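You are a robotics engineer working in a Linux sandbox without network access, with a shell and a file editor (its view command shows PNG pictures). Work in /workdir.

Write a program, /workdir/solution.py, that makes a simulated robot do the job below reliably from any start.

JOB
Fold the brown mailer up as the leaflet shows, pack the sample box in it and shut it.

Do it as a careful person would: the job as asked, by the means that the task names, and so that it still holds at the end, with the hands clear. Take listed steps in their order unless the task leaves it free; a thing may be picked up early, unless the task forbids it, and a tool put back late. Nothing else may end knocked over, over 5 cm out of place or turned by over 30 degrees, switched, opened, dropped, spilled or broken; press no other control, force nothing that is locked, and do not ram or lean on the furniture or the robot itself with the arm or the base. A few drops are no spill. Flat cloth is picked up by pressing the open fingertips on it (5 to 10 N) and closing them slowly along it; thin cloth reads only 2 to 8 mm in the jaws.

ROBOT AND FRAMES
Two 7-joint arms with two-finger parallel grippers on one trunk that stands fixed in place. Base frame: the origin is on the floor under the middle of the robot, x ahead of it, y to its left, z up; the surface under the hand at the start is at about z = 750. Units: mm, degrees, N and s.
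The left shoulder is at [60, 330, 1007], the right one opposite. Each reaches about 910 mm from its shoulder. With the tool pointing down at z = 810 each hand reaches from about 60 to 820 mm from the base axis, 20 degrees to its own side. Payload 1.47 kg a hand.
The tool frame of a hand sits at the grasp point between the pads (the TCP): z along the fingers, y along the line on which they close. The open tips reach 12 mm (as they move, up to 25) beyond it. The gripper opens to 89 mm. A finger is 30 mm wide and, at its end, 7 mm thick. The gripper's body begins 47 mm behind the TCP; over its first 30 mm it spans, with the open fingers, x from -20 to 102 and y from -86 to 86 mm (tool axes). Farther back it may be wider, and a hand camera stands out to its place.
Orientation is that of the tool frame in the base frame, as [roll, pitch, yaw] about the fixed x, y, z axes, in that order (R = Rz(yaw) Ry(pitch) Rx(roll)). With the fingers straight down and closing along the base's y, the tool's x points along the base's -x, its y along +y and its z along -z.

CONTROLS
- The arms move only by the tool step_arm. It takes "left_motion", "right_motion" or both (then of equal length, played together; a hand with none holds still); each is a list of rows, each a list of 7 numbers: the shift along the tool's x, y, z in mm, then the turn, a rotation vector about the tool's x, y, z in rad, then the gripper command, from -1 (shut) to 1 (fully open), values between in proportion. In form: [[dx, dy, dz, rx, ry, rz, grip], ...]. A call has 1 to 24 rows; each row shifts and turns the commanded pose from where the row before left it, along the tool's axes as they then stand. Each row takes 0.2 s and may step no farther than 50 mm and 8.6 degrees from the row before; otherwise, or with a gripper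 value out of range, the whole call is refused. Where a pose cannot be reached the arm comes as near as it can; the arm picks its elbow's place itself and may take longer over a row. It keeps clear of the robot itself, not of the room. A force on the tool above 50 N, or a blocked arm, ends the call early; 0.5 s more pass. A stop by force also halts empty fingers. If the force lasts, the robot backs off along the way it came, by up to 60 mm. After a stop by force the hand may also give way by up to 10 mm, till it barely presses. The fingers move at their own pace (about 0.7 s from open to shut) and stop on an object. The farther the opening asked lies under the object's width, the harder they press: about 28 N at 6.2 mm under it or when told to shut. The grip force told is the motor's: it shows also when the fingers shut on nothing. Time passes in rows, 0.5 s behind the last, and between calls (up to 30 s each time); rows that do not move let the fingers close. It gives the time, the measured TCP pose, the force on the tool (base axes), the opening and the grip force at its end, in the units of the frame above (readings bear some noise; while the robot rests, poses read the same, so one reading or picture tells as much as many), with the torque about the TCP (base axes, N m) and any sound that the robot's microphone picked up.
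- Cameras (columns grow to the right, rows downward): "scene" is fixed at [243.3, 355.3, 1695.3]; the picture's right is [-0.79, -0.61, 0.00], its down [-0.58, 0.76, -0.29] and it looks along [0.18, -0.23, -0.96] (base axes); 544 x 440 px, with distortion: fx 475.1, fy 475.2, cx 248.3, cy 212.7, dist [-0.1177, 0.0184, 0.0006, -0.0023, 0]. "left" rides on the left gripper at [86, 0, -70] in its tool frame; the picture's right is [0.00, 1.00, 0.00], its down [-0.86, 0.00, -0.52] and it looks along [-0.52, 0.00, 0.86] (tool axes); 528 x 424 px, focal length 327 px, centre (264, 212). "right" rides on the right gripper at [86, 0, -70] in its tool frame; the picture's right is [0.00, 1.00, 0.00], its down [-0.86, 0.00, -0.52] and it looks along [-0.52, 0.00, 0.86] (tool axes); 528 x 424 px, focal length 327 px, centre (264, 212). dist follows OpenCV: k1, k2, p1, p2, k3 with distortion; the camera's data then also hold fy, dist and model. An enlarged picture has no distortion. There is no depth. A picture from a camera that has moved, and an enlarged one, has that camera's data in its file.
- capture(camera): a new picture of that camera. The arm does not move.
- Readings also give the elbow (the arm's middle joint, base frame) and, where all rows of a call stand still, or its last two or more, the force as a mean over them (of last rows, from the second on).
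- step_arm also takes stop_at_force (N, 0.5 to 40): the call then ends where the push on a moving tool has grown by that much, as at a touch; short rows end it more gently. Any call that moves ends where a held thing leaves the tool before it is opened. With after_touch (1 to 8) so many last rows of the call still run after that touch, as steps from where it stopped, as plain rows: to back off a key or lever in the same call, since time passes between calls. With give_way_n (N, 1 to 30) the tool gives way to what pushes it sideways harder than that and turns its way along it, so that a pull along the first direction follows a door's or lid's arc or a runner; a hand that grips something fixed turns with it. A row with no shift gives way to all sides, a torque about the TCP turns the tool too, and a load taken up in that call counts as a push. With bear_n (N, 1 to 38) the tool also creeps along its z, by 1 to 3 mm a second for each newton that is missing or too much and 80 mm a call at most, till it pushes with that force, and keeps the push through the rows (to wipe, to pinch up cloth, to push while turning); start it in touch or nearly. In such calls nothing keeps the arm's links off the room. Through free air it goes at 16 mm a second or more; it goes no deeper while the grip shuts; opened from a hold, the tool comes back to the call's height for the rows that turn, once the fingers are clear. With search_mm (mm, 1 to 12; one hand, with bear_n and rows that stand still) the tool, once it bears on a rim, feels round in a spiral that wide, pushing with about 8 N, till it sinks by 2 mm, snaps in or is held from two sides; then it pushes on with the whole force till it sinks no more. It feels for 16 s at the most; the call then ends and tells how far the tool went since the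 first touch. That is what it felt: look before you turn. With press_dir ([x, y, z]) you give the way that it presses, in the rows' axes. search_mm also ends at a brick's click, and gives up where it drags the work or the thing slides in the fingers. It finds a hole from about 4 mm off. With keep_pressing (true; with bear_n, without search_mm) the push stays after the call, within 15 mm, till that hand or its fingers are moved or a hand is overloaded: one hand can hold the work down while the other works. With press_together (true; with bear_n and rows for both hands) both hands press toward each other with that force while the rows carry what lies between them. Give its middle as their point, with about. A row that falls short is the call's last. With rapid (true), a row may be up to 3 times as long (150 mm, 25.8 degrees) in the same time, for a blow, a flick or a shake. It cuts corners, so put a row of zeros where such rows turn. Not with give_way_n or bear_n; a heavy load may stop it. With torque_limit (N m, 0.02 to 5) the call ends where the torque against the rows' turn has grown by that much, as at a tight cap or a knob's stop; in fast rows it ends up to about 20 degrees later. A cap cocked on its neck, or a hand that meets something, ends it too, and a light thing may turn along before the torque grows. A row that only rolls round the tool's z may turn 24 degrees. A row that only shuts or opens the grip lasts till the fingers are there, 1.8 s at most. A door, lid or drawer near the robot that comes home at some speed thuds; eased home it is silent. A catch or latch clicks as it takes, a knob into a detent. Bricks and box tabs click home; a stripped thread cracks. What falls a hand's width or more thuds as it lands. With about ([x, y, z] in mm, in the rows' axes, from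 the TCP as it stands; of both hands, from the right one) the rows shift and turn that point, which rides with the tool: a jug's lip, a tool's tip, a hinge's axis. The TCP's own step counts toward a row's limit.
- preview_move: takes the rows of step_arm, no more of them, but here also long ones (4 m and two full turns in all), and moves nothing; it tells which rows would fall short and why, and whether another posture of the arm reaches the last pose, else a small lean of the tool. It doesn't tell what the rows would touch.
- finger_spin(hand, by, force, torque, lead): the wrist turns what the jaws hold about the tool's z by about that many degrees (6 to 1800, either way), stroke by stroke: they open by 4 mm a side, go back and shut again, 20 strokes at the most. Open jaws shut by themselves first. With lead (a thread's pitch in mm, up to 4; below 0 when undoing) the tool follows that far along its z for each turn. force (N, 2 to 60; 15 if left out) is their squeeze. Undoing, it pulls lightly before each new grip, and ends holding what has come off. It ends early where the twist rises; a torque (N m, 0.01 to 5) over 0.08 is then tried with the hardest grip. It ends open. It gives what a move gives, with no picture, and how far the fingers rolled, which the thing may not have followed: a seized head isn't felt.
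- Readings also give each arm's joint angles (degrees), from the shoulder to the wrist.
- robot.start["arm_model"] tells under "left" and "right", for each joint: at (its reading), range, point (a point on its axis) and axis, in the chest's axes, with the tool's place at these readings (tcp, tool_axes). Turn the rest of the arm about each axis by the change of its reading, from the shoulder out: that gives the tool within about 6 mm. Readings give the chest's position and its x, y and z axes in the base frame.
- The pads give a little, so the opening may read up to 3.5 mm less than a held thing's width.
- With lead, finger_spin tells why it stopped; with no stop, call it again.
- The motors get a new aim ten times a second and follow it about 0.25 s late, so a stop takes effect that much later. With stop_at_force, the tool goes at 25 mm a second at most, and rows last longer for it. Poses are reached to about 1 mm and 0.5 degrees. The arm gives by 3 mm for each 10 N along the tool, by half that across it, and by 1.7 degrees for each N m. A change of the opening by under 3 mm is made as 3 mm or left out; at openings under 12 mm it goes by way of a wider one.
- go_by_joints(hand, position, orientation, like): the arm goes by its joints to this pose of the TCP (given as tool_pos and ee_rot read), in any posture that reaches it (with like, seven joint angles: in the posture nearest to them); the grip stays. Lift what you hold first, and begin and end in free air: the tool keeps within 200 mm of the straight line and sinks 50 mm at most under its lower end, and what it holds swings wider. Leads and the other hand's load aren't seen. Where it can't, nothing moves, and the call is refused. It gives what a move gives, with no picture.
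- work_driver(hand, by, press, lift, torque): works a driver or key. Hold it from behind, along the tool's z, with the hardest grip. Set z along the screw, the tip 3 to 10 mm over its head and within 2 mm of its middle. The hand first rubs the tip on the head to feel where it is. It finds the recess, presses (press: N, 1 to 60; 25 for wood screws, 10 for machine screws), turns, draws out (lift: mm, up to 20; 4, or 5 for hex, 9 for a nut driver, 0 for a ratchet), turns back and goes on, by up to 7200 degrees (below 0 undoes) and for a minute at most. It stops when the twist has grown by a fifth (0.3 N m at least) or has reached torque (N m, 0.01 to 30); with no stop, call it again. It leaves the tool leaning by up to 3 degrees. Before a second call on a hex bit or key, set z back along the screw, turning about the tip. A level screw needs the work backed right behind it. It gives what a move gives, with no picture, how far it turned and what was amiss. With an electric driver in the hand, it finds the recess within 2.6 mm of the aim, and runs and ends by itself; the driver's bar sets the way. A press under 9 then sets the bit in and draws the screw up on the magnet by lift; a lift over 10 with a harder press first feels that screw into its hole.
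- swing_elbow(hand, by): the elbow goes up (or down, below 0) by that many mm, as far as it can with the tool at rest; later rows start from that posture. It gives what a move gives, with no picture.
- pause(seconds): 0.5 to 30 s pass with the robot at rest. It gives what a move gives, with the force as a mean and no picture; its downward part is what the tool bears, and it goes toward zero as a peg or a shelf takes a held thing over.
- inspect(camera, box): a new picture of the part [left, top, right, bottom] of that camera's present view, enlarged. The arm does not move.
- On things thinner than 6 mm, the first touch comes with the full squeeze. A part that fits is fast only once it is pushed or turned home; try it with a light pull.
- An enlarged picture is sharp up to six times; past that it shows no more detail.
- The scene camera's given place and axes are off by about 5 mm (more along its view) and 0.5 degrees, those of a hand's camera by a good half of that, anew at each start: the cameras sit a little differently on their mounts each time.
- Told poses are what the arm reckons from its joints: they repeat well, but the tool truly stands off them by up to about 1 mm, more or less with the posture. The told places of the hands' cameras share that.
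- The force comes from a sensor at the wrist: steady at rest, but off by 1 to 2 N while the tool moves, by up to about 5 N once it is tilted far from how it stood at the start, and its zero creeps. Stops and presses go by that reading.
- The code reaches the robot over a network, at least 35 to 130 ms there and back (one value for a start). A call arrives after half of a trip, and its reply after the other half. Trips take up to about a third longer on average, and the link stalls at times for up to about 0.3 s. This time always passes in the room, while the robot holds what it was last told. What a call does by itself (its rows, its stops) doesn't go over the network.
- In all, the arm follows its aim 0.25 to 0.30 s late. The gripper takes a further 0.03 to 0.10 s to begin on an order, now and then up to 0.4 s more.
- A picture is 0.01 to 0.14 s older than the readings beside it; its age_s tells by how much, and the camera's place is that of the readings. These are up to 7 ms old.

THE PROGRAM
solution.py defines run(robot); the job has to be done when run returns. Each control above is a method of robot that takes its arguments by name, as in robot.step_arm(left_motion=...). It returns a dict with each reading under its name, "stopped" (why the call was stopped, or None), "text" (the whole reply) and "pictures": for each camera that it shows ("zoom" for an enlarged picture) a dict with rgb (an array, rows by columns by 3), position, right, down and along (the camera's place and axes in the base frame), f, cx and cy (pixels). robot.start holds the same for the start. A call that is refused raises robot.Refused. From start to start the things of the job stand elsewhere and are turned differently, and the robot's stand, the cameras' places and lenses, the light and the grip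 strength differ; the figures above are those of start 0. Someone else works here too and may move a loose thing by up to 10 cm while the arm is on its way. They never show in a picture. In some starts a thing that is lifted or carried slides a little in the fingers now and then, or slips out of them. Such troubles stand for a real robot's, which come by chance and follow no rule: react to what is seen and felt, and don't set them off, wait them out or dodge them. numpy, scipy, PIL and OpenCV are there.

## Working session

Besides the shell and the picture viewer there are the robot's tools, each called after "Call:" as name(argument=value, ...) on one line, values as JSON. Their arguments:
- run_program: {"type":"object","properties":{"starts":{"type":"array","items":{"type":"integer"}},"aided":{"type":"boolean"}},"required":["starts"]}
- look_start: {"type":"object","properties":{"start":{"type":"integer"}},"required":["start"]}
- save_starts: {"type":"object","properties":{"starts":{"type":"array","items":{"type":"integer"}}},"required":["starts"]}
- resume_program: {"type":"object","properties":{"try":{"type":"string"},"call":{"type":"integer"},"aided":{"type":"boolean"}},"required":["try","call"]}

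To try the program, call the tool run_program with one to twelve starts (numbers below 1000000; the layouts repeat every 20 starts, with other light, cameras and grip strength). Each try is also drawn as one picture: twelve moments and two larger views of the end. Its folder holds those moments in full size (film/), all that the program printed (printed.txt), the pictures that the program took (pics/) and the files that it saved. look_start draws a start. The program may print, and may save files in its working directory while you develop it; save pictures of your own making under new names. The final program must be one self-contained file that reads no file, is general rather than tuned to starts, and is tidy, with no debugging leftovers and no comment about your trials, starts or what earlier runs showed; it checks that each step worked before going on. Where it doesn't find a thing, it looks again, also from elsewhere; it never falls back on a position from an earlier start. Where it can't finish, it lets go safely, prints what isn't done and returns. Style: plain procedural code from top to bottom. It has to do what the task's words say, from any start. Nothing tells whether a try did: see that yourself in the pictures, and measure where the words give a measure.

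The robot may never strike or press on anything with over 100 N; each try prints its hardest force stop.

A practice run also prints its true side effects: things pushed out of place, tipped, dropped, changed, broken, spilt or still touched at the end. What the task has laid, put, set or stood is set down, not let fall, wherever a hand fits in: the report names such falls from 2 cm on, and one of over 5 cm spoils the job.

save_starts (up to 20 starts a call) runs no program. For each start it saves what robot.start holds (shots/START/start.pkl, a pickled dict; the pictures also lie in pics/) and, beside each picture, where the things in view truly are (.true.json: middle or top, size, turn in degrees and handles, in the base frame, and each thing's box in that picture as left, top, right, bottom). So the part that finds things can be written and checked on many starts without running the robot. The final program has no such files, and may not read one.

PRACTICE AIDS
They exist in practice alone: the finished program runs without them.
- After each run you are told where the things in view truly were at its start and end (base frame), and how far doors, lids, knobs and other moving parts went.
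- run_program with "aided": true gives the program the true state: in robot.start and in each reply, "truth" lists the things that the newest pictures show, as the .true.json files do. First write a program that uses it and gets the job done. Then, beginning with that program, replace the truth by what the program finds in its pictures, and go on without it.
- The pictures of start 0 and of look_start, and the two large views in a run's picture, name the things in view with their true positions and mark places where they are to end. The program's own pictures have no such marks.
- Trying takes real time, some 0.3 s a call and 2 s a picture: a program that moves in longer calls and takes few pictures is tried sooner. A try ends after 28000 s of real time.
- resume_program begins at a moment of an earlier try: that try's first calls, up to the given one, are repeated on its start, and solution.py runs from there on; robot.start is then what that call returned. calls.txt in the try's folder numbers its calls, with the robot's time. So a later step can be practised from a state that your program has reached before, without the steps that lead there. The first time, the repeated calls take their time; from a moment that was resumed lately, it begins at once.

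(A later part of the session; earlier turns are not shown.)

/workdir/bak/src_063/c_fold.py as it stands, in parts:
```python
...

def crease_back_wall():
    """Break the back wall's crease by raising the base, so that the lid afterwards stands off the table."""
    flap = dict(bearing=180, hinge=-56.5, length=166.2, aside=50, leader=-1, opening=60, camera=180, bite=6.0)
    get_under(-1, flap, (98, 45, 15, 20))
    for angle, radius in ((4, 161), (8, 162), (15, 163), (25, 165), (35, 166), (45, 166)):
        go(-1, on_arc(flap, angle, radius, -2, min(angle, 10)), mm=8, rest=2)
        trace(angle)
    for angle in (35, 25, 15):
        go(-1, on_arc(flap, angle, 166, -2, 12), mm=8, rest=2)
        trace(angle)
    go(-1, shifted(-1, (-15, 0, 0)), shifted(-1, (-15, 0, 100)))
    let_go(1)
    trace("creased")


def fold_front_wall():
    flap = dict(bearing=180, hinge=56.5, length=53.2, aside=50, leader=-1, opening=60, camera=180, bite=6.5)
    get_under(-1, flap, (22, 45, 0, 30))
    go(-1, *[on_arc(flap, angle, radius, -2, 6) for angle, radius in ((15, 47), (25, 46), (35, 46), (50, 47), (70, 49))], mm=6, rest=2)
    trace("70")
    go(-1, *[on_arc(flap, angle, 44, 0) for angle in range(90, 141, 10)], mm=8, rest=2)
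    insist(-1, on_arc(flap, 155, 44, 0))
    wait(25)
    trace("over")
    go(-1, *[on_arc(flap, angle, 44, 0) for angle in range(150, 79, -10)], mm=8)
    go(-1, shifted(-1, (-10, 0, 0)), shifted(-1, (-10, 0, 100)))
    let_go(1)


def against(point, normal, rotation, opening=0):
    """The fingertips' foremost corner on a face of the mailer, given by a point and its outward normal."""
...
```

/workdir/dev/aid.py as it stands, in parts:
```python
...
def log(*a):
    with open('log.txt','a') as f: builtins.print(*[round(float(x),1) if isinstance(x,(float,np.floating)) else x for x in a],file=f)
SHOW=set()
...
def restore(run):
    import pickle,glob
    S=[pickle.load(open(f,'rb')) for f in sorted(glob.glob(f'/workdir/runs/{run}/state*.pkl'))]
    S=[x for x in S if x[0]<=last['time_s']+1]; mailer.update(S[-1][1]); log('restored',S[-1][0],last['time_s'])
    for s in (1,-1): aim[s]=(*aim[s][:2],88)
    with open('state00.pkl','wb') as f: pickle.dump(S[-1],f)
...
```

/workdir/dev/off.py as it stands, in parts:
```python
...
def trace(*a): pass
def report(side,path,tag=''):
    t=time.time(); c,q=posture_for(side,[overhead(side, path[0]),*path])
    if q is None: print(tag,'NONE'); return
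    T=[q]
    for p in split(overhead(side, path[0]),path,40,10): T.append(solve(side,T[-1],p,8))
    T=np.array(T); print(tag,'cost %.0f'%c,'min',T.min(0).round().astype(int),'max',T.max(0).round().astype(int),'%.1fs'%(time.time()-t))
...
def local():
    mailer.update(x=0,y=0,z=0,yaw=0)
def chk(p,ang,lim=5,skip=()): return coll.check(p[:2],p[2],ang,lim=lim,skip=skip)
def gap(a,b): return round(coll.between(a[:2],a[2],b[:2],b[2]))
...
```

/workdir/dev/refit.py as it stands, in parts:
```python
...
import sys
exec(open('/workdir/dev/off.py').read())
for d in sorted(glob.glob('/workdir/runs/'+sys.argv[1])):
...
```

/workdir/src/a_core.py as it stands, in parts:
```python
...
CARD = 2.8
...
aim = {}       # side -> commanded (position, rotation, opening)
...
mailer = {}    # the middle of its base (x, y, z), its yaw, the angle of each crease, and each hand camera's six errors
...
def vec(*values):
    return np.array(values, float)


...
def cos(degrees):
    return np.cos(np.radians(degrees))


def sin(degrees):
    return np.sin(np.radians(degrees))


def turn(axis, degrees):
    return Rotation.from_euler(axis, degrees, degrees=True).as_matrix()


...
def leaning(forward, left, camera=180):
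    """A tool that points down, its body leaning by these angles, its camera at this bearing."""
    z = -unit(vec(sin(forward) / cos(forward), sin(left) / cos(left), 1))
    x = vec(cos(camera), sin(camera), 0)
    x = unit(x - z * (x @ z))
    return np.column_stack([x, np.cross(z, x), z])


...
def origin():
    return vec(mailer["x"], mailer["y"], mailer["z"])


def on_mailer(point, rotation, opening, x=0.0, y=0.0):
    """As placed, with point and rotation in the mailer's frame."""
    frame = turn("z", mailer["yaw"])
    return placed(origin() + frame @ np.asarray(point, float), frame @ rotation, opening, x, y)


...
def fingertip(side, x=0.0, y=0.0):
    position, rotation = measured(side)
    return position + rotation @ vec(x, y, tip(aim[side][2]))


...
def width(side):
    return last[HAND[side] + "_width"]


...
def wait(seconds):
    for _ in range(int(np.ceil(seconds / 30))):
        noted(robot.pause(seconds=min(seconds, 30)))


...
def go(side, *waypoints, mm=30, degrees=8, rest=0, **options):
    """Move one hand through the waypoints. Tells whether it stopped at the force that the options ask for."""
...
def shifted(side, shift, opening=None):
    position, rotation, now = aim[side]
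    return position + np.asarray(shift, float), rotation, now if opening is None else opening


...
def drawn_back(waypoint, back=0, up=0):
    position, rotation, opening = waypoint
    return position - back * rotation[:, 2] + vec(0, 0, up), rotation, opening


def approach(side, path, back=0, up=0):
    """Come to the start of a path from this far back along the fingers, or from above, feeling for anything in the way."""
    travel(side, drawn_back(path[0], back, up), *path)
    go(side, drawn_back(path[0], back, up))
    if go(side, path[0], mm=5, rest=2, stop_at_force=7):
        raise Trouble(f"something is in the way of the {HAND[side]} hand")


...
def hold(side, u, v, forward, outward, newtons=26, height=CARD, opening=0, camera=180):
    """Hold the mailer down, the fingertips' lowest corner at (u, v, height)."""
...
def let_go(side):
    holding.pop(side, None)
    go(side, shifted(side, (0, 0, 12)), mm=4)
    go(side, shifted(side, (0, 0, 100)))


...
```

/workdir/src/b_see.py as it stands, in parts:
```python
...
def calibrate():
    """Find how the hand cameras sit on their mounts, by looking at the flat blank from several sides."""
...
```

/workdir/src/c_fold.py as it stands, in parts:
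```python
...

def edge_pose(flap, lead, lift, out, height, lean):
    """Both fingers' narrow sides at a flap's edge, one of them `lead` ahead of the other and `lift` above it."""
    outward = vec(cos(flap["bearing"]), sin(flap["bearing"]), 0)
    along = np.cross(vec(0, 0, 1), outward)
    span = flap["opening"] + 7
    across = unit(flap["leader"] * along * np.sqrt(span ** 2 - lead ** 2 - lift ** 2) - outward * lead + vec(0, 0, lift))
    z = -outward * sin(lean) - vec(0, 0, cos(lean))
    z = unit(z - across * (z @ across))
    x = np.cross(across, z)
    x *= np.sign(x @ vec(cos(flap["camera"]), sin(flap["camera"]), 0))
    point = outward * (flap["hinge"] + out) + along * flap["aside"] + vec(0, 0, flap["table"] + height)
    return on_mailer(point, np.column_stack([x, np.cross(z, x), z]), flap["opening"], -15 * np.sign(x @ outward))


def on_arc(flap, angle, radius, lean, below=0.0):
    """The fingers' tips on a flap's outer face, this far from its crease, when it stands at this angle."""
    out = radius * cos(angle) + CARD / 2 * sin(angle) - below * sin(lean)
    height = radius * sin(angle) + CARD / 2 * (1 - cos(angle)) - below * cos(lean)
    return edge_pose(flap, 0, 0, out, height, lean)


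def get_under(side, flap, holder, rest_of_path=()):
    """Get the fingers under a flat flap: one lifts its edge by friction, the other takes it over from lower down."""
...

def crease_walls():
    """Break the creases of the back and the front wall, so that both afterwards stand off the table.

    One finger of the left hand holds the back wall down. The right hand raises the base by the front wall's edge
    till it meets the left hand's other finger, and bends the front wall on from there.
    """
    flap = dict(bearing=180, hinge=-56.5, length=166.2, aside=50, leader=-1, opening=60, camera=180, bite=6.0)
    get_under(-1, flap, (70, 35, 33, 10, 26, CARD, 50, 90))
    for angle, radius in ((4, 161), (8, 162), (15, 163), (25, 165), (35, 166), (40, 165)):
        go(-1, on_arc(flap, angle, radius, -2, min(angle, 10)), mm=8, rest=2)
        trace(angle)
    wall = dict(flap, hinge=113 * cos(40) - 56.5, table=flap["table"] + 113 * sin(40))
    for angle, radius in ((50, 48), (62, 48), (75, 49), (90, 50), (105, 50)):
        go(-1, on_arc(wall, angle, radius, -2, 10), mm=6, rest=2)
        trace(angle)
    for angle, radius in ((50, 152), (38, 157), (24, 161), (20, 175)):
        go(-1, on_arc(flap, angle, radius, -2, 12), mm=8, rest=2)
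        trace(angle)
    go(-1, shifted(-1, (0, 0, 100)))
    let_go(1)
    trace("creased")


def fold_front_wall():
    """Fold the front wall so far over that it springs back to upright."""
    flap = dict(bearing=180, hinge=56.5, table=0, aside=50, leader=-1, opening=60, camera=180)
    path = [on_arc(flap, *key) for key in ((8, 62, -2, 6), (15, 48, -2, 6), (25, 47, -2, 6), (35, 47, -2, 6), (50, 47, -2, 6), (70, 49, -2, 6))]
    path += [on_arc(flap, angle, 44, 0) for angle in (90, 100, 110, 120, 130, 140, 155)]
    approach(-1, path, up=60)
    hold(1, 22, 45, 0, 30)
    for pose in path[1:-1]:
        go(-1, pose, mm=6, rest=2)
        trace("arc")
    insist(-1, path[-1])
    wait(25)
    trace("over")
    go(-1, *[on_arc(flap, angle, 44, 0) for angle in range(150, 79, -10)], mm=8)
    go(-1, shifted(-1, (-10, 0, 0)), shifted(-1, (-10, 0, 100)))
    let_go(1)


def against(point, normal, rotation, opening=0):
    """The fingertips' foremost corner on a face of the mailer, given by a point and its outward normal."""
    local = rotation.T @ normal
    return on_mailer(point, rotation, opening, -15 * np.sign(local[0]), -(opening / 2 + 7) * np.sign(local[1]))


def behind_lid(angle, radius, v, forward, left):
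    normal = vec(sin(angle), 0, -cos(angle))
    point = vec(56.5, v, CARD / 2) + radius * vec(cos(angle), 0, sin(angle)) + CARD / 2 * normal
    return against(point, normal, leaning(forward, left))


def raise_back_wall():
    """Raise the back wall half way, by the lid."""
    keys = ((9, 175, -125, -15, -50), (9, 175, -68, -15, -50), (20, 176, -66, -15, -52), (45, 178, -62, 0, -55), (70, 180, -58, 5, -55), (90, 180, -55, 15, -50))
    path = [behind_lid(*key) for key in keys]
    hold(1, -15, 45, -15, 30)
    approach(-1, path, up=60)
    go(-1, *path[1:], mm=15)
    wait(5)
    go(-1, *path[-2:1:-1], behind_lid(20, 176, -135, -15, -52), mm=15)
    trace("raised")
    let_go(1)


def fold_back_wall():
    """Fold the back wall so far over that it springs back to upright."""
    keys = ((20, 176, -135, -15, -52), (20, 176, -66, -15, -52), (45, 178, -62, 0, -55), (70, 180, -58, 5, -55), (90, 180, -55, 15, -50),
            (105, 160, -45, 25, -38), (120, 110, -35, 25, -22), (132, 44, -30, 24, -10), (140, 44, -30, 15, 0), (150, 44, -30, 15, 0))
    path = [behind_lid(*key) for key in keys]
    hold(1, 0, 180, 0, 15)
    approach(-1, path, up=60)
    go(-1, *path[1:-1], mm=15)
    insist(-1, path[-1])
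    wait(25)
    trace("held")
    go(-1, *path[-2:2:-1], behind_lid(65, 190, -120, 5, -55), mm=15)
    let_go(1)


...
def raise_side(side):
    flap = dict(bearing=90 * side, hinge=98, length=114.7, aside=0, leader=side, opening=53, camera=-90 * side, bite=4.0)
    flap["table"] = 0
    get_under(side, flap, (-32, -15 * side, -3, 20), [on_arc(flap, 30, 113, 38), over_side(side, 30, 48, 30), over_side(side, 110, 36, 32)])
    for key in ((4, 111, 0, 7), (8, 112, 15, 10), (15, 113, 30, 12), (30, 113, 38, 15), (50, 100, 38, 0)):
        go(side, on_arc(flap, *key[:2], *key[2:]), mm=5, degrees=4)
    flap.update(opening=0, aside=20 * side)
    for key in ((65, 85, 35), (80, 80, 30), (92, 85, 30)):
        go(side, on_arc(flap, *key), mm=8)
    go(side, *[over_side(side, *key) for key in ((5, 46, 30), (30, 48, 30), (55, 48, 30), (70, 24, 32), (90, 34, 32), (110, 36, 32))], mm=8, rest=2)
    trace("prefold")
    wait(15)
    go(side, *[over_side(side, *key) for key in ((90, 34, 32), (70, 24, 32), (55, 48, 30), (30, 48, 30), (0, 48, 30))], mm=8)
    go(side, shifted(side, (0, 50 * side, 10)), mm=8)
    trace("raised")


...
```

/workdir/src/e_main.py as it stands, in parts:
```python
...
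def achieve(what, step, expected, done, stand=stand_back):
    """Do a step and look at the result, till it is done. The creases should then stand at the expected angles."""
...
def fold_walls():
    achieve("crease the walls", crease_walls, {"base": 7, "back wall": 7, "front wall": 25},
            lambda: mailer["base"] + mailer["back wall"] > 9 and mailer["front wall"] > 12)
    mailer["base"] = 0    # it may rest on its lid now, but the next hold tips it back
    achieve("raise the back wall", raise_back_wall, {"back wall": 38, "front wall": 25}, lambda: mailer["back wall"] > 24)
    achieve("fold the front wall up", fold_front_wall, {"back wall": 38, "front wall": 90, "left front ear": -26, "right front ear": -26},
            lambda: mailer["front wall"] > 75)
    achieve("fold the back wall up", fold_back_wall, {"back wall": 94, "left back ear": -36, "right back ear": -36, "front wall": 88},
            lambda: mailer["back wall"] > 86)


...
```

```bash
cd /workdir; awk '$1>270 && $1<303' runs/065_start55/joints.txt | cut -c1-150; ls runs/065_start55/film; grep " 30[0-2]\.[0-9] s" runs/065_start55/calls.txt
```

```text
270.6 488 23 854 | 59 50 -51 81 51 100 96 | 220 140 1171 | 300 -53 772 | 71 6 -22 149 6 28 -135 | 103 -264 1294 |
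274.1 488 23 795 | 59 55 -49 83 54 95 93 | 227 128 1147 | 300 -53 772 | 71 6 -22 149 6 28 -135 | 103 -264 1294 |
277.2 489 23 789 | 59 55 -49 82 54 95 93 | 228 127 1145 | 300 -53 772 | 71 6 -22 149 6 28 -135 | 103 -264 1294 |
279.0 490 23 783 | 59 56 -48 82 54 94 93 | 230 126 1142 | 300 -53 772 | 71 6 -22 149 6 28 -135 | 103 -264 1294 |
280.9 492 23 778 | 58 57 -48 82 55 94 93 | 232 126 1139 | 300 -53 772 | 71 6 -22 149 6 28 -135 | 103 -264 1294 |
282.8 492 22 772 | 58 57 -48 82 55 93 93 | 234 126 1136 | 300 -53 772 | 71 6 -22 149 6 28 -135 | 103 -264 1294 |
284.7 493 22 770 | 58 57 -48 82 55 93 93 | 234 125 1135 | 300 -53 772 | 71 6 -22 149 6 28 -135 | 103 -264 1294 |
286.4 494 22 769 | 59 57 -48 83 55 92 92 | 231 124 1137 | 300 -53 772 | 71 6 -22 149 6 28 -135 | 103 -264 1294 |
287.8 493 22 769 | 59 57 -48 83 55 91 92 | 230 124 1138 | 300 -53 772 | 71 6 -22 149 6 28 -135 | 103 -264 1294 |
289.1 493 22 768 | 59 57 -48 84 55 91 92 | 229 123 1139 | 300 -53 772 | 71 6 -22 149 6 28 -135 | 103 -264 1294 |
291.6 493 22 768 | 59 57 -48 84 55 91 92 | 229 123 1139 | 308 -52 772 | 70 7 -22 147 8 30 -138 | 107 -259 1292 |
294.5 494 22 768 | 59 57 -48 84 55 91 92 | 229 124 1139 | 309 -55 771 | 69 6 -21 147 8 29 -140 | 107 -260 1293 |
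295.8 494 22 768 | 59 57 -48 84 55 91 92 | 229 124 1139 | 310 -55 776 | 69 6 -21 147 7 30 -140 | 106 -265 1294 |
297.1 494 22 768 | 59 57 -48 84 55 91 92 | 229 124 1139 | 310 -55 784 | 68 4 -21 147 6 31 -139 | 103 -271 1296 |
298.7 494 22 768 | 59 57 -48 84 55 91 92 | 229 124 1139 | 313 -56 801 | 68 1 -21 146 4 35 -137 | 99 -285 1299 |
300.6 494 22 770 | 58 57 -47 82 55 93 93 | 235 126 1135 | 322 -55 828 | 67 -2 -22 144 1 40 -136 | 93 -301 1301 |
302.5 494 22 768 | 59 57 -48 84 55 91 92 | 229 124 1139 | 338 -53 856 | 66 -4 -22 141 -0 45 -137 | 90 -311 1303 |
00_0s.png
01_23s.png
02_61s.png
03_84s.png
04_112s.png
05_145s.png
06_193s.png
07_243s.png
08_305s.png
09_382s.png
10_502s.png
11_615s.png
153 300.6 s step_arm
154 302.5 s step_arm
```

```bash
cd /workdir; python - <<'E'
from PIL import Image
im=Image.open('runs/065_start55/film/08_305s.png'); print(im.size); im.resize((im.width*3//2,im.height*3//2)).save('/tmp/v.png')
E
```

```text
(640, 400)
```

View /tmp/v.png

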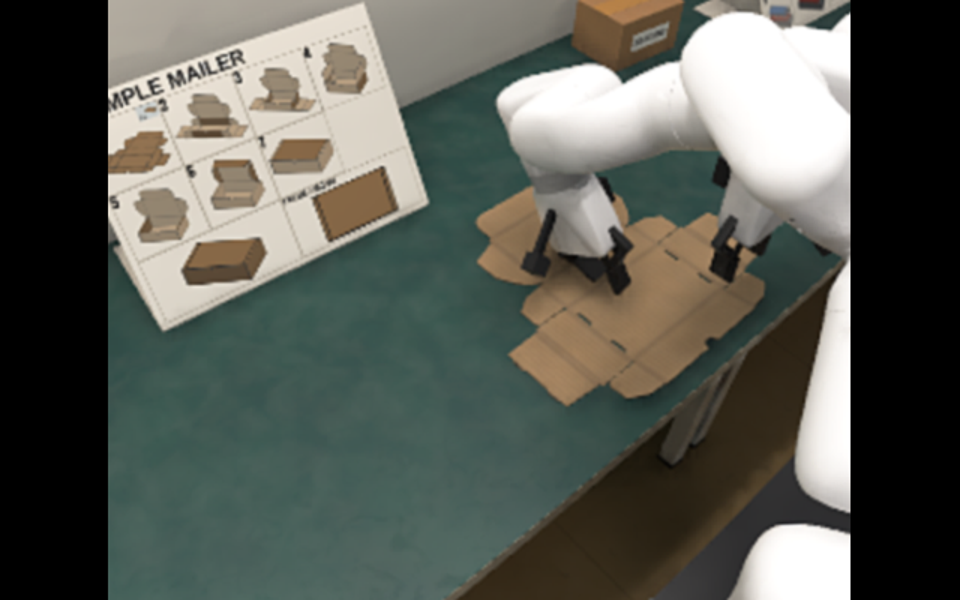

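```bash
cd /workdir; python - <<'E'
s=open('src/c_fold.py').read()
old=s[s.index("def crease_walls"):s.index("def fold_front_wall")]
s=s.replace(old,'''def crease_back_wall():
    """Break the back wall's crease by raising the base, so that the lid afterwards stands off the table."""
    flap = dict(FRONT, hinge=-56.5, length=166.2, bite=6.0)
    get_under(-1, flap, (98, 45, 15, 20))
    go(-1, *[on_arc(flap, angle, radius, -2, min(angle, 10)) for angle, radius in ((4, 161), (8, 162), (15, 163), (25, 165), (35, 166), (45, 166))], mm=4, rest=4)
    trace("45")
    go(-1, *[on_arc(flap, angle, 166, -2, 12) for angle in (35, 25, 15)], mm=5, rest=2)
    go(-1, shifted(-1, (-15, 0, 0)), shifted(-1, (-15, 0, 100)))
    let_go(1)
    trace("creased")


def crease_front_wall():
    """Break the front wall's crease. One left finger holds the back wall flat, which tilts the base up toward the other."""
    flap = dict(FRONT, hinge=50.3, table=36.8)
    path = [on_arc(flap, angle, radius, -2, 22) for angle, radius in ((0, 68), (0, 49.5), (25, 48.5), (38, 48.5), (55, 49), (70, 50))]
    approach(-1, path, up=70)
    hold(1, 102, 55, 9, 10, 24, CARD, 72, 90)
    trace("held", width(1), fingertip(1, 15, 43) - origin())
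    for pose in path[1:]:
        go(-1, pose, mm=3, rest=2)
        trace("arc")
    wait(5)
    go(-1, *path[-2:1:-1], path[0], mm=6)
    go(-1, shifted(-1, (0, 0, 100)))
    let_go(1)
    trace("creased")


''')
s=s.replace('''def edge_pose(''','''FRONT = dict(bearing=180, aside=50, leader=-1, opening=60, camera=180, table=0)    # how the right hand meets the front edge


def edge_pose(''',1)
s=s.replace("flap = dict(bearing=180, hinge=56.5, table=0, aside=50, leader=-1, opening=60, camera=180)","flap = dict(FRONT, hinge=56.5)")
s=s.replace("((8, 62, -2, 6), (15, 48, -2, 6), (25, 47, -2, 6),","((8, 62, -2, 6), (10, 48, -2, 6), (25, 47, -2, 6),")
open('src/c_fold.py','w').write(s)
s=open('src/e_main.py').read()
old=s[s.index('    achieve("crease the walls"'):s.index('    mailer["base"] = 0')]
s=s.replace(old,'''    achieve("crease the back wall", crease_back_wall, {"base": 7, "back wall": 7}, lambda: mailer["base"] + mailer["back wall"] > 9)
    achieve("crease the front wall", crease_front_wall, {"base": 7, "back wall": 7, "front wall": 18}, lambda: mailer["front wall"] > 10)
''')
s=s.replace('{"back wall": 38, "front wall": 25}','{"back wall": 38, "front wall": 18}')
open('src/e_main.py','w').write(s)
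E
cat > /tmp/t.py <<'E'
exec(open('/workdir/dev/off.py').read())
def H():
    R=leaning(9,10,90); c=-np.sign(R[2,:2].round(3))*(15,43); return on_mailer((102,55,CARD),R,72,*c)
for x in (375,420,490):
    mailer.update(x=x); report(1,[H()],str(x))
local(); h=H()
flap = dict(FRONT, hinge=50.3, table=36.8)
for a in (38,55,70): print(a,gap(h,on_arc(flap,a,50,-2,22)))
for tilt in (17,19,21):
    R=turn('y',-tilt); c=vec(56.5,0,1.4); p=(c+R@(h[0]-c),R@h[1],72)
    print(tilt,chk(p,{'B':tilt,'F':52},22))
E
python /tmp/t.py;  dev/mk <<'E'
restore('063_start55')
SHOW.update({'F','B','Lid','lFE','rFE'})
calibrate()
fold_walls()
E
```

```text
375 cost 18 min [ 134  -55 -108  104  -51   53  153] max [145 -44 -78 122 -31  83 157] 0.0s
420 cost 12 min [ 141  -57 -111   95  -49   56  148] max [149 -43 -87 113 -30  85 152] 0.0s
490 cost 15 min [ 57  28 -46  76  32  60  89] max [ 60  43 -38  97  44  90 103] 0.0s
38 94
55 87
70 78
17 pad+/B:0 pad-/base:1 pad+/Lid:8 back+/Lid:9 back+/B:9 back-/base:10
19 pad-/base:-0 pad+/B:-0 pad+/Lid:8 back-/base:9 back+/Lid:9 back+/B:9
21 pad-/base:-1 pad+/B:0 back-/base:7 pad+/Lid:8 back+/Lid:9 back+/B:9
```

Call:
resume_program(try="063_start55", call=108, aided=true)

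```text
start 55: the program ran to its end; ended at 694 s after 226 calls; force stops 0; side effects: none; picture: runs/066_start55/film.png
truly, at the start (base frame, mm): brown mailer middle [548.0, 136.0, 751.0], turned -35.0 degrees; sample box middle [529.0, -91.0, 763.0], turned -50.0 degrees; brown mailer inside top [550.0, 140.0, 753.0], turned -35.0 degrees; brown mailer front wall middle [501.0, 68.0, 751.0], turned to 0.0 degrees (shut 90.0, open 0.0); brown mailer right front ear middle [600.0, 1.0, 751.0], turned to -0.0 degrees (shut 90.0, open 0.0); brown mailer left inner wall middle [396.0, 241.0, 751.0], turned to 0.0 degrees (shut 90.0, open 0.0); brown mailer left wall top middle [420.0, 224.0, 751.0], turned to 0.0 degrees (shut 90.0, open 0.0); brown mailer left front ear middle [403.0, 137.0, 751.0], turned to -0.0 degrees (shut 90.0, open 0.0); brown mailer left outer wall middle [445.0, 207.0, 751.0], turned to -0.0 degrees (shut 90.0, open 0.0); brown mailer left back ear middle [496.0, 271.0, 751.0], turned to 0.0 degrees (shut 90.0, open 0.0); brown mailer right outer wall middle [651.0, 65.0, 751.0], turned to -0.0 degrees (shut 90.0, open 0.0); brown mailer right wall top middle [675.0, 48.0, 751.0], turned to 0.0 degrees (shut 90.0, open 0.0); brown mailer right inner wall middle [699.0, 32.0, 751.0], turned to 0.0 degrees (shut 90.0, open 0.0); brown mailer left lid wing middle [555.0, 333.0, 751.0], turned to 0.0 degrees (shut 90.0, open 0.0); brown mailer back wall middle [595.0, 205.0, 751.0], turned to -0.0 degrees (shut 90.0, open 0.0); brown mailer right back ear middle [693.0, 136.0, 751.0], turned to 0.0 degrees (shut 90.0, open 0.0)
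truly, at the end (base frame, mm): brown mailer middle [434.0, -4.0, 752.0], turned -88.0 degrees; sample box middle [400.0, -410.0, 763.0], turned -90.0 degrees; brown mailer inside top [438.0, -4.0, 753.0], turned -88.0 degrees; brown mailer left inner wall middle [428.0, 180.0, 753.0], turned to 0.4 degrees (shut 90.0, open 0.0); brown mailer right inner wall middle [440.0, -188.0, 752.0], turned to 0.2 degrees (shut 90.0, open 0.0); brown mailer left wall top middle [429.0, 151.0, 752.0], turned to 0.5 degrees (shut 90.0, open 0.0); brown mailer right front ear middle [356.0, -126.0, 752.0], turned to 0.0 degrees (shut 90.0, open 0.0); brown mailer right wall top middle [439.0, -159.0, 752.0], turned to 0.2 degrees (shut 90.0, open 0.0); brown mailer left front ear middle [349.0, 113.0, 752.0], turned to 0.0 degrees (shut 90.0, open 0.0); brown mailer left outer wall middle [430.0, 121.0, 752.0], turned to 0.6 degrees (shut 90.0, open 0.0); brown mailer right outer wall middle [438.0, -129.0, 752.0], turned to 0.2 degrees (shut 90.0, open 0.0); brown mailer left back ear middle [512.0, 118.0, 754.0], turned to 0.3 degrees (shut 90.0, open 0.0); brown mailer right back ear middle [520.0, -121.0, 754.0], turned to 0.1 degrees (shut 90.0, open 0.0); brown mailer front wall middle [351.0, -7.0, 752.0], turned to 0.8 degrees (shut 90.0, open 0.0); brown mailer left lid wing middle [596.0, 107.0, 762.0], turned to 0.5 degrees (shut 90.0, open 0.0); brown mailer right lid wing middle [603.0, -105.0, 762.0], turned to 0.1 degrees (shut 90.0, open 0.0)
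truly, parts that move: brown mailer front wall turns from 90 (shut) to 0 (open) degrees: 0 at the start, 0 to 4.7 on the way, 0.8 at the end; brown mailer right front ear turns from 90 (shut) to 0 (open) degrees: -0 at the start, -0 to -0 on the way, 0 at the end; brown mailer left inner wall turns from 90 (shut) to 0 (open) degrees: 0 at the start, 0 to 0.5 on the way, 0.4 at the end; brown mailer left wall top turns from 90 (shut) to 0 (open) degrees: 0 at the start, 0 to 0.6 on the way, 0.5 at the end; brown mailer left front ear turns from 90 (shut) to 0 (open) degrees: -0 at the start, -0 to -0 on the way, 0 at the end; brown mailer left outer wall turns from 90 (shut) to 0 (open) degrees: -0 at the start, -0 to 0.9 on the way, 0.6 at the end; brown mailer left back ear turns from 90 (shut) to 0 (open) degrees: 0 at the start, 0 to 0.3 on the way, 0.3 at the end; brown mailer right outer wall turns from 90 (shut) to 0 (open) degrees: -0 at the start, -0 to 0.4 on the way, 0.2 at the end
```

```bash
cd /workdir; dev/l
```

```text
runs/066_start55
restored 209.1 209.1
248s calibrated [-3.  -6.5  0.9 -0.2  0.3 -1.  -3.4  7.1 -0.2  0.6 -0.  -0.7] d0,1,1,-1||R-0.7,-0.5,0.8
248s STEP crease the back wall d0,1,1,-1||R-0.7,-0.5,0.8
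284s push -0.3 0.1 [-10.7   0.    3.9] d0,1,1,-1||L-0.1,0.2,23.7 R-11.2,-0.6,4.9
287s under [-9.3 -2.4  3.8] d1,-0,2,-0 tilt2|B=2|L0.9,-0.3,23.2 R-9.7,-3.0,4.9
296s 45 d1,-1,1,-0||L1.0,-0.1,23.5
305s creased d1,-1,1,-0||
317s look02 368 d-0.4,0.1,0.6,-1.0 
317s STEP crease the back wall d-0,0,1,-1||L0.6,0.4,0.5 R-0.5,-0.8,0.5
352s push -0.3 0.0 [-10.   -0.8   3.6] d-0,0,1,-1||L0.1,0.2,23.5 R-10.0,-1.0,4.2
355s under [-8.5 -3.1  2.7] d2,-1,3,0 tilt2|B=2|L1.5,-0.5,22.8 R-8.5,-3.3,3.3
363s 45 d16,-0,39,0 tilt42|F=5 B=41 Lid=1|L1.4,-0.3,23.1 R-3.2,-1.0,1.4
373s creased d4,-1,15,0 tilt14|B=14|R0.2,-0.5,0.6
384s look03 351 d1.7,0.6,14.6,-0.8 B=0/14
384s STEP crease the front wall d2,1,15,-1 tilt14|B=14|R-0.6,-0.4,1.0
420s held 77.0 [106.   58.2 -11.3] d-0,1,-0,-1||L-0.0,0.6,20.6
423s arc d-0,1,-0,-1||L0.0,0.6,20.6
426s arc d-0,1,-0,-1||L-0.1,0.6,20.7
428s arc d-0,1,-0,-1||L-0.1,0.6,20.7
430s arc d-0,1,-0,-1||L-0.1,0.6,20.7
432s arc d-0,1,-0,-1||L-0.2,0.6,20.7
  ! stopped in row 3 (left hand): the held thing left the tool; the commanded pose is now the measured one
446s creased d-1,1,1,-1|B=6|R0.0,-0.2,0.8
461s look04 371 d-0.4,0.9,0.6,-0.8 B=6
461s STEP crease the front wall d-0,1,1,-1||R-0.5,-0.2,0.6
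497s held 77.3 [105.5  58.3 -11.5] d-0,1,-0,-1||L-0.1,1.2,22.0 R-0.1,-0.2,1.0
500s arc d-0,1,-0,-1||L-0.4,1.3,22.3 R-0.2,0.0,1.1
502s arc d-0,1,-0,-1||L-0.4,1.2,22.3 R0.1,0.1,0.8
504s arc d-0,1,-0,-1||L-0.5,1.3,22.3
506s arc d-0,1,-0,-1||L-0.5,1.3,22.3 R0.1,0.2,0.9
508s arc d-0,1,-0,-1||L-0.6,1.2,22.2 R-0.1,-0.1,0.8
  ! stopped in row 3 (left hand): the held thing left the tool; the commanded pose is now the measured one
523s creased d-0,1,1,-1|B=6|
539s look05 370 d-0.4,1.0,0.6,-0.8 B=6
539s STEP crease the front wall d-0,1,1,-1||L0.6,0.1,0.6 R-0.4,-0.4,0.8
575s held 77.0 [105.6  58.8 -11.1] d-0,1,-0,-1||L0.0,0.7,20.7 R0.4,-0.3,1.1
577s arc d-0,1,-0,-1||L-0.0,0.7,20.7 R0.2,-0.2,0.8
580s arc d-0,1,-0,-1||L-0.1,0.7,20.7
582s arc d-0,1,-0,-1||L-0.2,0.7,20.8
584s arc d-0,1,-0,-1||L-0.2,0.7,20.7
586s arc d-0,1,-0,-1||L-0.3,0.7,20.8 R0.1,-0.4,0.9
  ! stopped in row 3 (left hand): the held thing left the tool; the commanded pose is now the measured one
600s creased d-0,1,1,-1|B=5|
616s look06 365 d-0.1,1.1,0.6,-0.9 B=5/5
616s STEP crease the front wall d-0,1,1,-1|B=5|
652s held 77.0 [105.5  58.8 -11.2] d-0,1,-0,-1||L-0.3,0.8,20.6 R0.3,-0.2,1.0
655s arc d-0,1,-0,-1||L-0.4,0.5,20.7 R0.4,-0.2,1.2
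657s arc d-0,1,-0,-1||L-0.5,0.5,20.7 R0.5,-0.3,0.6
659s arc d-0,1,-0,-1||L-0.3,0.5,20.8 R0.1,-0.1,0.9
661s arc d-0,1,-0,-1||L-0.5,0.5,20.8
663s arc d-0,1,-0,-1||L-0.6,0.5,20.8 R0.1,-0.2,0.8
  ! stopped in row 3 (left hand): the held thing left the tool; the commanded pose is now the measured one
678s creased d-0,1,1,-1|B=6|R0.2,0.1,0.8
694s look07 369 d-0.1,1.0,0.6,-0.9 B=5
TROUBLE could not crease the front wall
694s end d-0,1,1,-1||R-0.4,-0.5,0.9
```

```bash
cd /workdir; python - <<'E'
s=open('src/c_fold.py').read()
s=s.replace('flap["leader"] * along','along').replace(' leader=-1,','').replace(' leader=side,','')
old=s[s.index("def crease_back_wall"):s.index("def fold_front_wall")]
ag=s[s.index("def against("):s.index("def behind_lid")]
s=s.replace(ag,'')
s=s.replace(old,ag+'''def crease_back_wall():
    """Break the back wall's crease by raising the base. The blank afterwards rests on its lid, the base aslant."""
    flap = dict(FRONT, hinge=-56.5, length=166.2, bite=6.0)
    get_under(-1, flap, (98, 45, 22, 20, 26, CARD, 0, 90))
    for angle, radius in ((4, 161), (8, 162), (15, 163), (25, 165), (35, 166), (45, 166), (60, 166), (75, 166), (88, 166)):
        go(-1, on_arc(flap, angle, radius, -2, min(angle, 12)), mm=8, rest=2)
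        trace(angle)
    wait(5)
    go(-1, *[on_arc(flap, angle, 166, -2, 12) for angle in (75, 60, 45, 35)], mm=8, rest=2)
    go(-1, shifted(-1, (-10, 0, 0)), shifted(-1, (-10, 0, 100)))
    let_go(1)
    trace("creased")


def over_base(tilt, gap):
    """Shut fingers just above the middle of the base, when it is tilted by this angle."""
    normal = vec(sin(tilt), 0, cos(tilt))
    point = vec(56.5, 0, CARD / 2) + 70 * vec(-cos(tilt), 0, sin(tilt)) + (CARD / 2 + gap) * normal
    return against(point, normal, leaning(tilt - 10, 20, 0))


def crease_front_wall():
    """Break the front wall's crease, the left fingers backing the tilted base."""
    tilt = mailer["base"]
    flap = dict(FRONT, aside=0, hinge=113 * cos(tilt) - 56.5, table=113 * sin(tilt))
    path = [on_arc(flap, angle, radius, -2, 14) for angle, radius in ((tilt - 10, 66), (tilt, 53), (60, 52), (80, 54), (100, 56), (115, 56))]
    approach(1, [over_base(tilt, 1)], back=60)
    approach(-1, path, up=60)
    trace("ready")
    for pose in path[1:]:
        go(-1, pose, mm=3, rest=2)
        trace("arc")
    wait(5)
    go(-1, *path[-2::-1], mm=5)
    go(-1, shifted(-1, (0, 0, 80)))
    go(1, drawn_back(aim[1], 80), mm=10)
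    trace("creased")


def tip_onto_base():
    path = [over_base(tilt, 3) for tilt in np.linspace(mailer["base"] + 4, 0, 6)]
    approach(1, path, back=60)
    go(1, *path, mm=3, rest=2)
    trace("tipped")
    let_go(1)


''')
old=s[s.index("def raise_back_wall"):s.index("def fold_back_wall")]
s=s.replace(old,'')
open('src/c_fold.py','w').write(s)
s=open('src/e_main.py').read()
old=s[s.index('    achieve("crease the back wall"'):s.index('    achieve("fold the front wall up"')]
s=s.replace(old,'''    achieve("crease the back wall", crease_back_wall, {"base": 43, "back wall": 0}, lambda: mailer["base"] > 30)
    achieve("crease the front wall", crease_front_wall, {"base": 43, "back wall": 0, "front wall": 25}, lambda: mailer["front wall"] > 12)
    achieve("tip the blank onto its base", tip_onto_base, {"base": 0, "back wall": 43, "front wall": 25}, lambda: mailer["base"] < 6)
    mailer["base"] = 0
''')
open('src/e_main.py','w').write(s)
E
cat > /tmp/t.py <<'E'
exec(open('/workdir/dev/off.py').read())
def H():
    R=leaning(22,20,90); c=-np.sign(R[2,:2].round(3))*(15,7); return on_mailer((98,45,CARD),R,0,*c)
flap = dict(FRONT, hinge=-56.5)
t=43; wall = dict(FRONT, aside=0, hinge=113 * cos(t) - 56.5, table=113 * sin(t))
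for x in (375,420,490):
    mailer.update(x=x); report(1,[H()],str(x)); report(1,[over_base(a,3) for a in (47,20,0)]); report(-1,[on_arc(flap,a,166,-2,min(a,12)) for a in (0,25,45,60,88)])
local(); h=H()
def tilted(p,tilt,ang):
    R=turn('y',-tilt); c=vec(56.5,0,1.4); return chk((c+R@(p[0]-c),R@p[1],p[2]),ang,20)
for a in (60,88): print(a,gap(h,on_arc(flap,a,166,-2,12)),tilted(h,a,{'B':a}))
for a,r in ((33,66),(80,54),(115,56)): print(a,gap(over_base(t,1),on_arc(wall,a,r,-2,14)),tilted(over_base(t,1),t,{'B':t,'F':max(a-t,0)}),'|',tilted(on_arc(wall,a,r,-2,14),t,{'B':t,'F':max(a-t,0)}))
print(tilted(over_base(0,3),0,{'B':50,'F':30}))
E
python /tmp/t.py;  dev/mk <<'E'
restore('063_start55')
SHOW.update({'F','B','Lid','lFE','rFE'})
calibrate()
fold_walls()
E
```

```text
375 cost 10 min [ 142  -70 -106   90  -44   63  147] max [145 -55 -85 107 -27  89 151] 0.0s
 cost 31 min [ 65  19 -55  85  46  18 -17] max [101  41 -45 141  79 110   9] 0.1s
 cost 31 min [  49  -26  -11  124    0   26 -143] max [  57    1   -1  155    4   77 -125] 0.1s
420 cost 10 min [ 149  -71 -108   77  -42   68  143] max [152 -55 -92  96 -27  94 146] 0.0s
 cost 31 min [ 57  28 -57  71  51  27 -20] max [ 99  49 -46 135  80 117   8] 0.1s
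 cost 30 min [  45  -21  -10  116    1   27 -147] max [  52    6   -2  149    4   76 -131] 0.1s
490 cost 13 min [ 47  40 -52  63  52  87  88] max [ 50  60 -45  74  61 109 100] 0.0s
 cost 32 min [ 46  37 -55  65  51  36 -20] max [ 88  60 -43 123  79 119   6] 0.1s
 cost 29 min [  38  -11   -8  102    1   30 -152] max [  45   17   -3  139    4   75 -138] 0.1s
60 119 pad+/B:0 pad-/B:3 back+/B:8 back+/Lid:8 pad+/Lid:11 back-/B:15 pad-/Lid:18
88 76 pad+/B:0 pad-/B:3 back+/B:8 back+/Lid:8 pad+/Lid:11 knuck-/base:13 body/base:13 back-/B:15 knuck-/table:15 body/table:16 pad-/Lid:18
33 72 pad-/base:1 pad+/base:3 back-/base:10 back+/base:15 | cam/table:-31 link-/table:-11 link+/table:-11 body/table:2 knuck-/table:4 knuck+/table:4 pad+/F:16 pad-/F:16
80 43 pad-/base:1 pad+/base:3 back-/base:10 back+/base:15 | pad+/F:0 pad-/F:0 back+/F:8 back-/F:8 cam/table:13
115 23 pad-/base:1 pad+/base:3 back-/base:10 back+/base:15 | pad+/F:-1 pad-/F:-1 back+/F:5 back-/F:5
pad-/base:3 pad+/base:5 back-/base:10 back+/base:17
```

Call:
resume_program(try="063_start55", call=108, aided=true)

```text
start 55: the program ran to its end; ended at 431 s after 114 calls; force stops 0; side effects: none; picture: runs/067_start55/film.png
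truly, at the start (base frame, mm): brown mailer middle [548.0, 136.0, 751.0], turned -35.0 degrees; sample box middle [529.0, -91.0, 763.0], turned -50.0 degrees; brown mailer inside top [550.0, 140.0, 753.0], turned -35.0 degrees; brown mailer front wall middle [501.0, 68.0, 751.0], turned to 0.0 degrees (shut 90.0, open 0.0); brown mailer right front ear middle [600.0, 1.0, 751.0], turned to -0.0 degrees (shut 90.0, open 0.0); brown mailer left inner wall middle [396.0, 241.0, 751.0], turned to 0.0 degrees (shut 90.0, open 0.0); brown mailer left wall top middle [420.0, 224.0, 751.0], turned to 0.0 degrees (shut 90.0, open 0.0); brown mailer left front ear middle [403.0, 137.0, 751.0], turned to -0.0 degrees (shut 90.0, open 0.0); brown mailer left outer wall middle [445.0, 207.0, 751.0], turned to -0.0 degrees (shut 90.0, open 0.0); brown mailer left back ear middle [496.0, 271.0, 751.0], turned to 0.0 degrees (shut 90.0, open 0.0); brown mailer right outer wall middle [651.0, 65.0, 751.0], turned to -0.0 degrees (shut 90.0, open 0.0); brown mailer right wall top middle [675.0, 48.0, 751.0], turned to 0.0 degrees (shut 90.0, open 0.0); brown mailer right inner wall middle [699.0, 32.0, 751.0], turned to 0.0 degrees (shut 90.0, open 0.0); brown mailer left lid wing middle [555.0, 333.0, 751.0], turned to 0.0 degrees (shut 90.0, open 0.0); brown mailer back wall middle [595.0, 205.0, 751.0], turned to -0.0 degrees (shut 90.0, open 0.0); brown mailer right back ear middle [693.0, 136.0, 751.0], turned to 0.0 degrees (shut 90.0, open 0.0)
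truly, at the end (base frame, mm): brown mailer middle [449.0, -2.0, 792.0], turned -89.0 degrees; sample box middle [400.0, -410.0, 763.0], turned -90.0 degrees; brown mailer inside top [453.0, -2.0, 790.0], turned -89.0 degrees; brown mailer right front ear middle [394.0, -123.0, 849.0], turned to 0.0 degrees (shut 90.0, open 0.0); brown mailer left front ear middle [390.0, 117.0, 849.0], turned to 0.0 degrees (shut 90.0, open 0.0); brown mailer left inner wall middle [447.0, 182.0, 793.0], turned to 0.5 degrees (shut 90.0, open 0.0); brown mailer right inner wall middle [453.0, -186.0, 792.0], turned to 0.2 degrees (shut 90.0, open 0.0); brown mailer left wall top middle [447.0, 153.0, 792.0], turned to 0.6 degrees (shut 90.0, open 0.0); brown mailer right wall top middle [452.0, -157.0, 792.0], turned to 0.3 degrees (shut 90.0, open 0.0); brown mailer front wall middle [391.0, -3.0, 850.0], turned to 1.4 degrees (shut 90.0, open 0.0); brown mailer left outer wall middle [448.0, 123.0, 792.0], turned to 0.6 degrees (shut 90.0, open 0.0); brown mailer right outer wall middle [452.0, -127.0, 792.0], turned to 0.4 degrees (shut 90.0, open 0.0); brown mailer left back ear middle [513.0, 119.0, 752.0], turned to 0.3 degrees (shut 90.0, open 0.0); brown mailer right back ear middle [517.0, -121.0, 752.0], turned to 0.1 degrees (shut 90.0, open 0.0); brown mailer back wall middle [516.0, -1.0, 752.0], turned to 44.0 degrees (shut 90.0, open 0.0); brown mailer left lid wing middle [597.0, 107.0, 752.0], turned to 0.5 degrees (shut 90.0, open 0.0)
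truly, parts that move: brown mailer front wall turns from 90 (shut) to 0 (open) degrees: 0 at the start, 0 to 5 on the way, 1.4 at the end; brown mailer right front ear turns from 90 (shut) to 0 (open) degrees: -0 at the start, -0 to -0 on the way, 0 at the end; brown mailer left inner wall turns from 90 (shut) to 0 (open) degrees: 0 at the start, 0 to 0.5 on the way, 0.5 at the end; brown mailer left wall top turns from 90 (shut) to 0 (open) degrees: 0 at the start, 0 to 0.6 on the way, 0.6 at the end; brown mailer left front ear turns from 90 (shut) to 0 (open) degrees: -0 at the start, -0 to -0 on the way, 0 at the end; brown mailer left outer wall turns from 90 (shut) to 0 (open) degrees: -0 at the start, -0 to 1.2 on the way, 0.6 at the end; brown mailer left back ear turns from 90 (shut) to 0 (open) degrees: 0 at the start, 0 to 0.3 on the way, 0.3 at the end; brown mailer right outer wall turns from 90 (shut) to 0 (open) degrees: -0 at the start, -0 to 0.4 on the way, 0.4 at the end
Trouble: the right hand finds no way to its work: it found no way there; nothing moved
Trouble: the right hand finds no way to its work: it found no way there; nothing moved
Trouble: the right hand finds no way to its work: it found no way there; nothing moved
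Trouble: the right hand finds no way to its work: it found no way there; nothing moved
```

```bash
cd /workdir; dev/l 140 | head -70
```

```text
runs/067_start55
Trouble: the right hand finds no way to its work: it found no way there; nothing moved
Trouble: the right hand finds no way to its work: it found no way there; nothing moved
Trouble: the right hand finds no way to its work: it found no way there; nothing moved
Trouble: the right hand finds no way to its work: it found no way there; nothing moved
restored 209.1 209.1
248s calibrated [-3.1 -6.5  1.2 -0.3  0.3 -1.  -3.7  7.1 -0.   0.6  0.  -0.7] d0,1,1,-1||R-0.7,-0.7,0.5
248s STEP crease the back wall d0,1,1,-1||R-0.7,-0.7,0.5
286s push -0.2 1.0 [-11.    0.3   3.7] d0,1,1,-1||L0.3,0.4,23.9 R-11.3,-0.2,4.3
289s under [-7.1 -0.   0.3] d1,-0,3,-0 tilt2|B=2|L1.9,-1.1,23.1 R-7.4,-0.6,1.0
290s 4 d1,-0,5,-0 tilt4|B=4|L1.9,-1.1,23.2 R-4.9,-1.0,0.1
292s 8 d2,-0,7,-0 tilt7|F=2 B=6|L1.9,-1.1,23.2 R-3.6,-0.3,0.0
293s 15 d2,-0,12,-0 tilt12|F=3 B=11|L1.9,-1.1,23.2 R-4.1,-0.2,-0.0
295s 25 d5,-0,21,-0 tilt21|F=5 B=20|L1.9,-1.0,23.3 R-2.9,-1.4,-0.5
297s 35 d9,-0,30,-0 tilt31|F=5 B=30|L1.9,-1.0,23.3 R-3.9,-1.5,0.9
299s 45 d15,-0,38,-0 tilt41|F=5 B=41|L2.0,-1.1,23.3 R-4.9,-0.8,2.7
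301s 60 d27,-1,48,-0 tilt57|F=5 B=57|L2.0,-1.1,23.3 R-1.7,0.5,0.6
303s 75 d41,-1,55,-0 tilt73|F=5 B=72|L2.0,-1.1,23.3 R-1.4,-0.7,0.4
305s 88 d53,-0,57,-0 tilt86|F=4 B=86|L2.0,-1.2,23.2 R-1.5,-0.2,0.1
321s creased d17,-0,41,-0 tilt45|F=1 B=44|R-0.5,-0.4,0.5
336s look02 345 d14.7,0.3,40.6,-0.9 B=-0/44
336s STEP crease the front wall d15,0,41,-1 tilt45|F=1 B=44|L0.6,0.2,0.6 R-0.5,-0.5,0.7
348s recover the right hand finds no way to its work: it found no way there; nothing moved d15,0,41,-1 tilt45|F=1 B=44|R-0.8,-0.4,0.2
361s look03 345 d15.0,0.2,40.6,-0.9 B=-0/44
361s STEP crease the front wall d15,0,41,-1 tilt45|F=1 B=44|R-0.6,-0.7,0.6
372s recover the right hand finds no way to its work: it found no way there; nothing moved d15,0,41,-1 tilt45|F=1 B=44|L0.8,-0.1,0.3 R-0.7,-
384s look04 346 d14.8,0.3,40.6,-0.9 B=-0/44
384s STEP crease the front wall d15,0,41,-1 tilt45|F=1 B=44|
396s recover the right hand finds no way to its work: it found no way there; nothing moved d15,0,41,-1 tilt45|F=1 B=44|L0.8,-0.1,0.4 R-0.6,-
407s look05 350 d14.7,0.2,40.6,-0.9 B=-0/44
407s STEP crease the front wall d15,0,41,-1 tilt45|F=1 B=44|L0.6,-0.2,0.5 R-0.7,-0.4,0.4
419s recover the right hand finds no way to its work: it found no way there; nothing moved d15,0,41,-1 tilt45|F=1 B=44|L0.8,-0.1,0.3 R-0.3,-
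431s look06 349 d14.9,0.2,40.6,-0.9 B=-0/44
TROUBLE could not crease the front wall
431s end d15,0,41,-1 tilt45|F=1 B=44|L0.6,0.0,0.6 R-0.7,-0.5,0.6
```

```bash
cd /workdir; python - <<'E'
s=open('src/c_fold.py').read()
s=s.replace('''    approach(1, [over_base(tilt, 1)], back=60)
    approach(-1, path, up=60)
''','''    approach(-1, path, up=60)
    approach(1, [over_base(tilt, 1)], back=60)
''')
open('src/c_fold.py','w').write(s)
E
dev/at 067_start55; dev/mk <<'E'
restore('067_start55')
SHOW.update({'F','B','Lid','lFE','rFE'})
log(mailer['base'])
achieve("crease the front wall", crease_front_wall, {"base": 43, "back wall": 0, "front wall": 25}, lambda: mailer["front wall"] > 12)
achieve("tip the blank onto its base", tip_onto_base, {"base": 0, "back wall": 43, "front wall": 25}, lambda: mailer["base"] < 6)
log(mailer['base']); mailer["base"] = 0
achieve("fold the front wall up", fold_front_wall, {"back wall": 38, "front wall": 90, "left front ear": -26, "right front ear": -26},lambda: mailer["front wall"] > 75)
achieve("fold the back wall up", fold_back_wall, {"back wall": 94, "left back ear": -36, "right back ear": -36, "front wall": 88},lambda: mailer["back wall"] > 86)
E
```

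```text
/workdir/runs/067_start55 00:108 02:167 03:180 04:192 05:204 06:216
```

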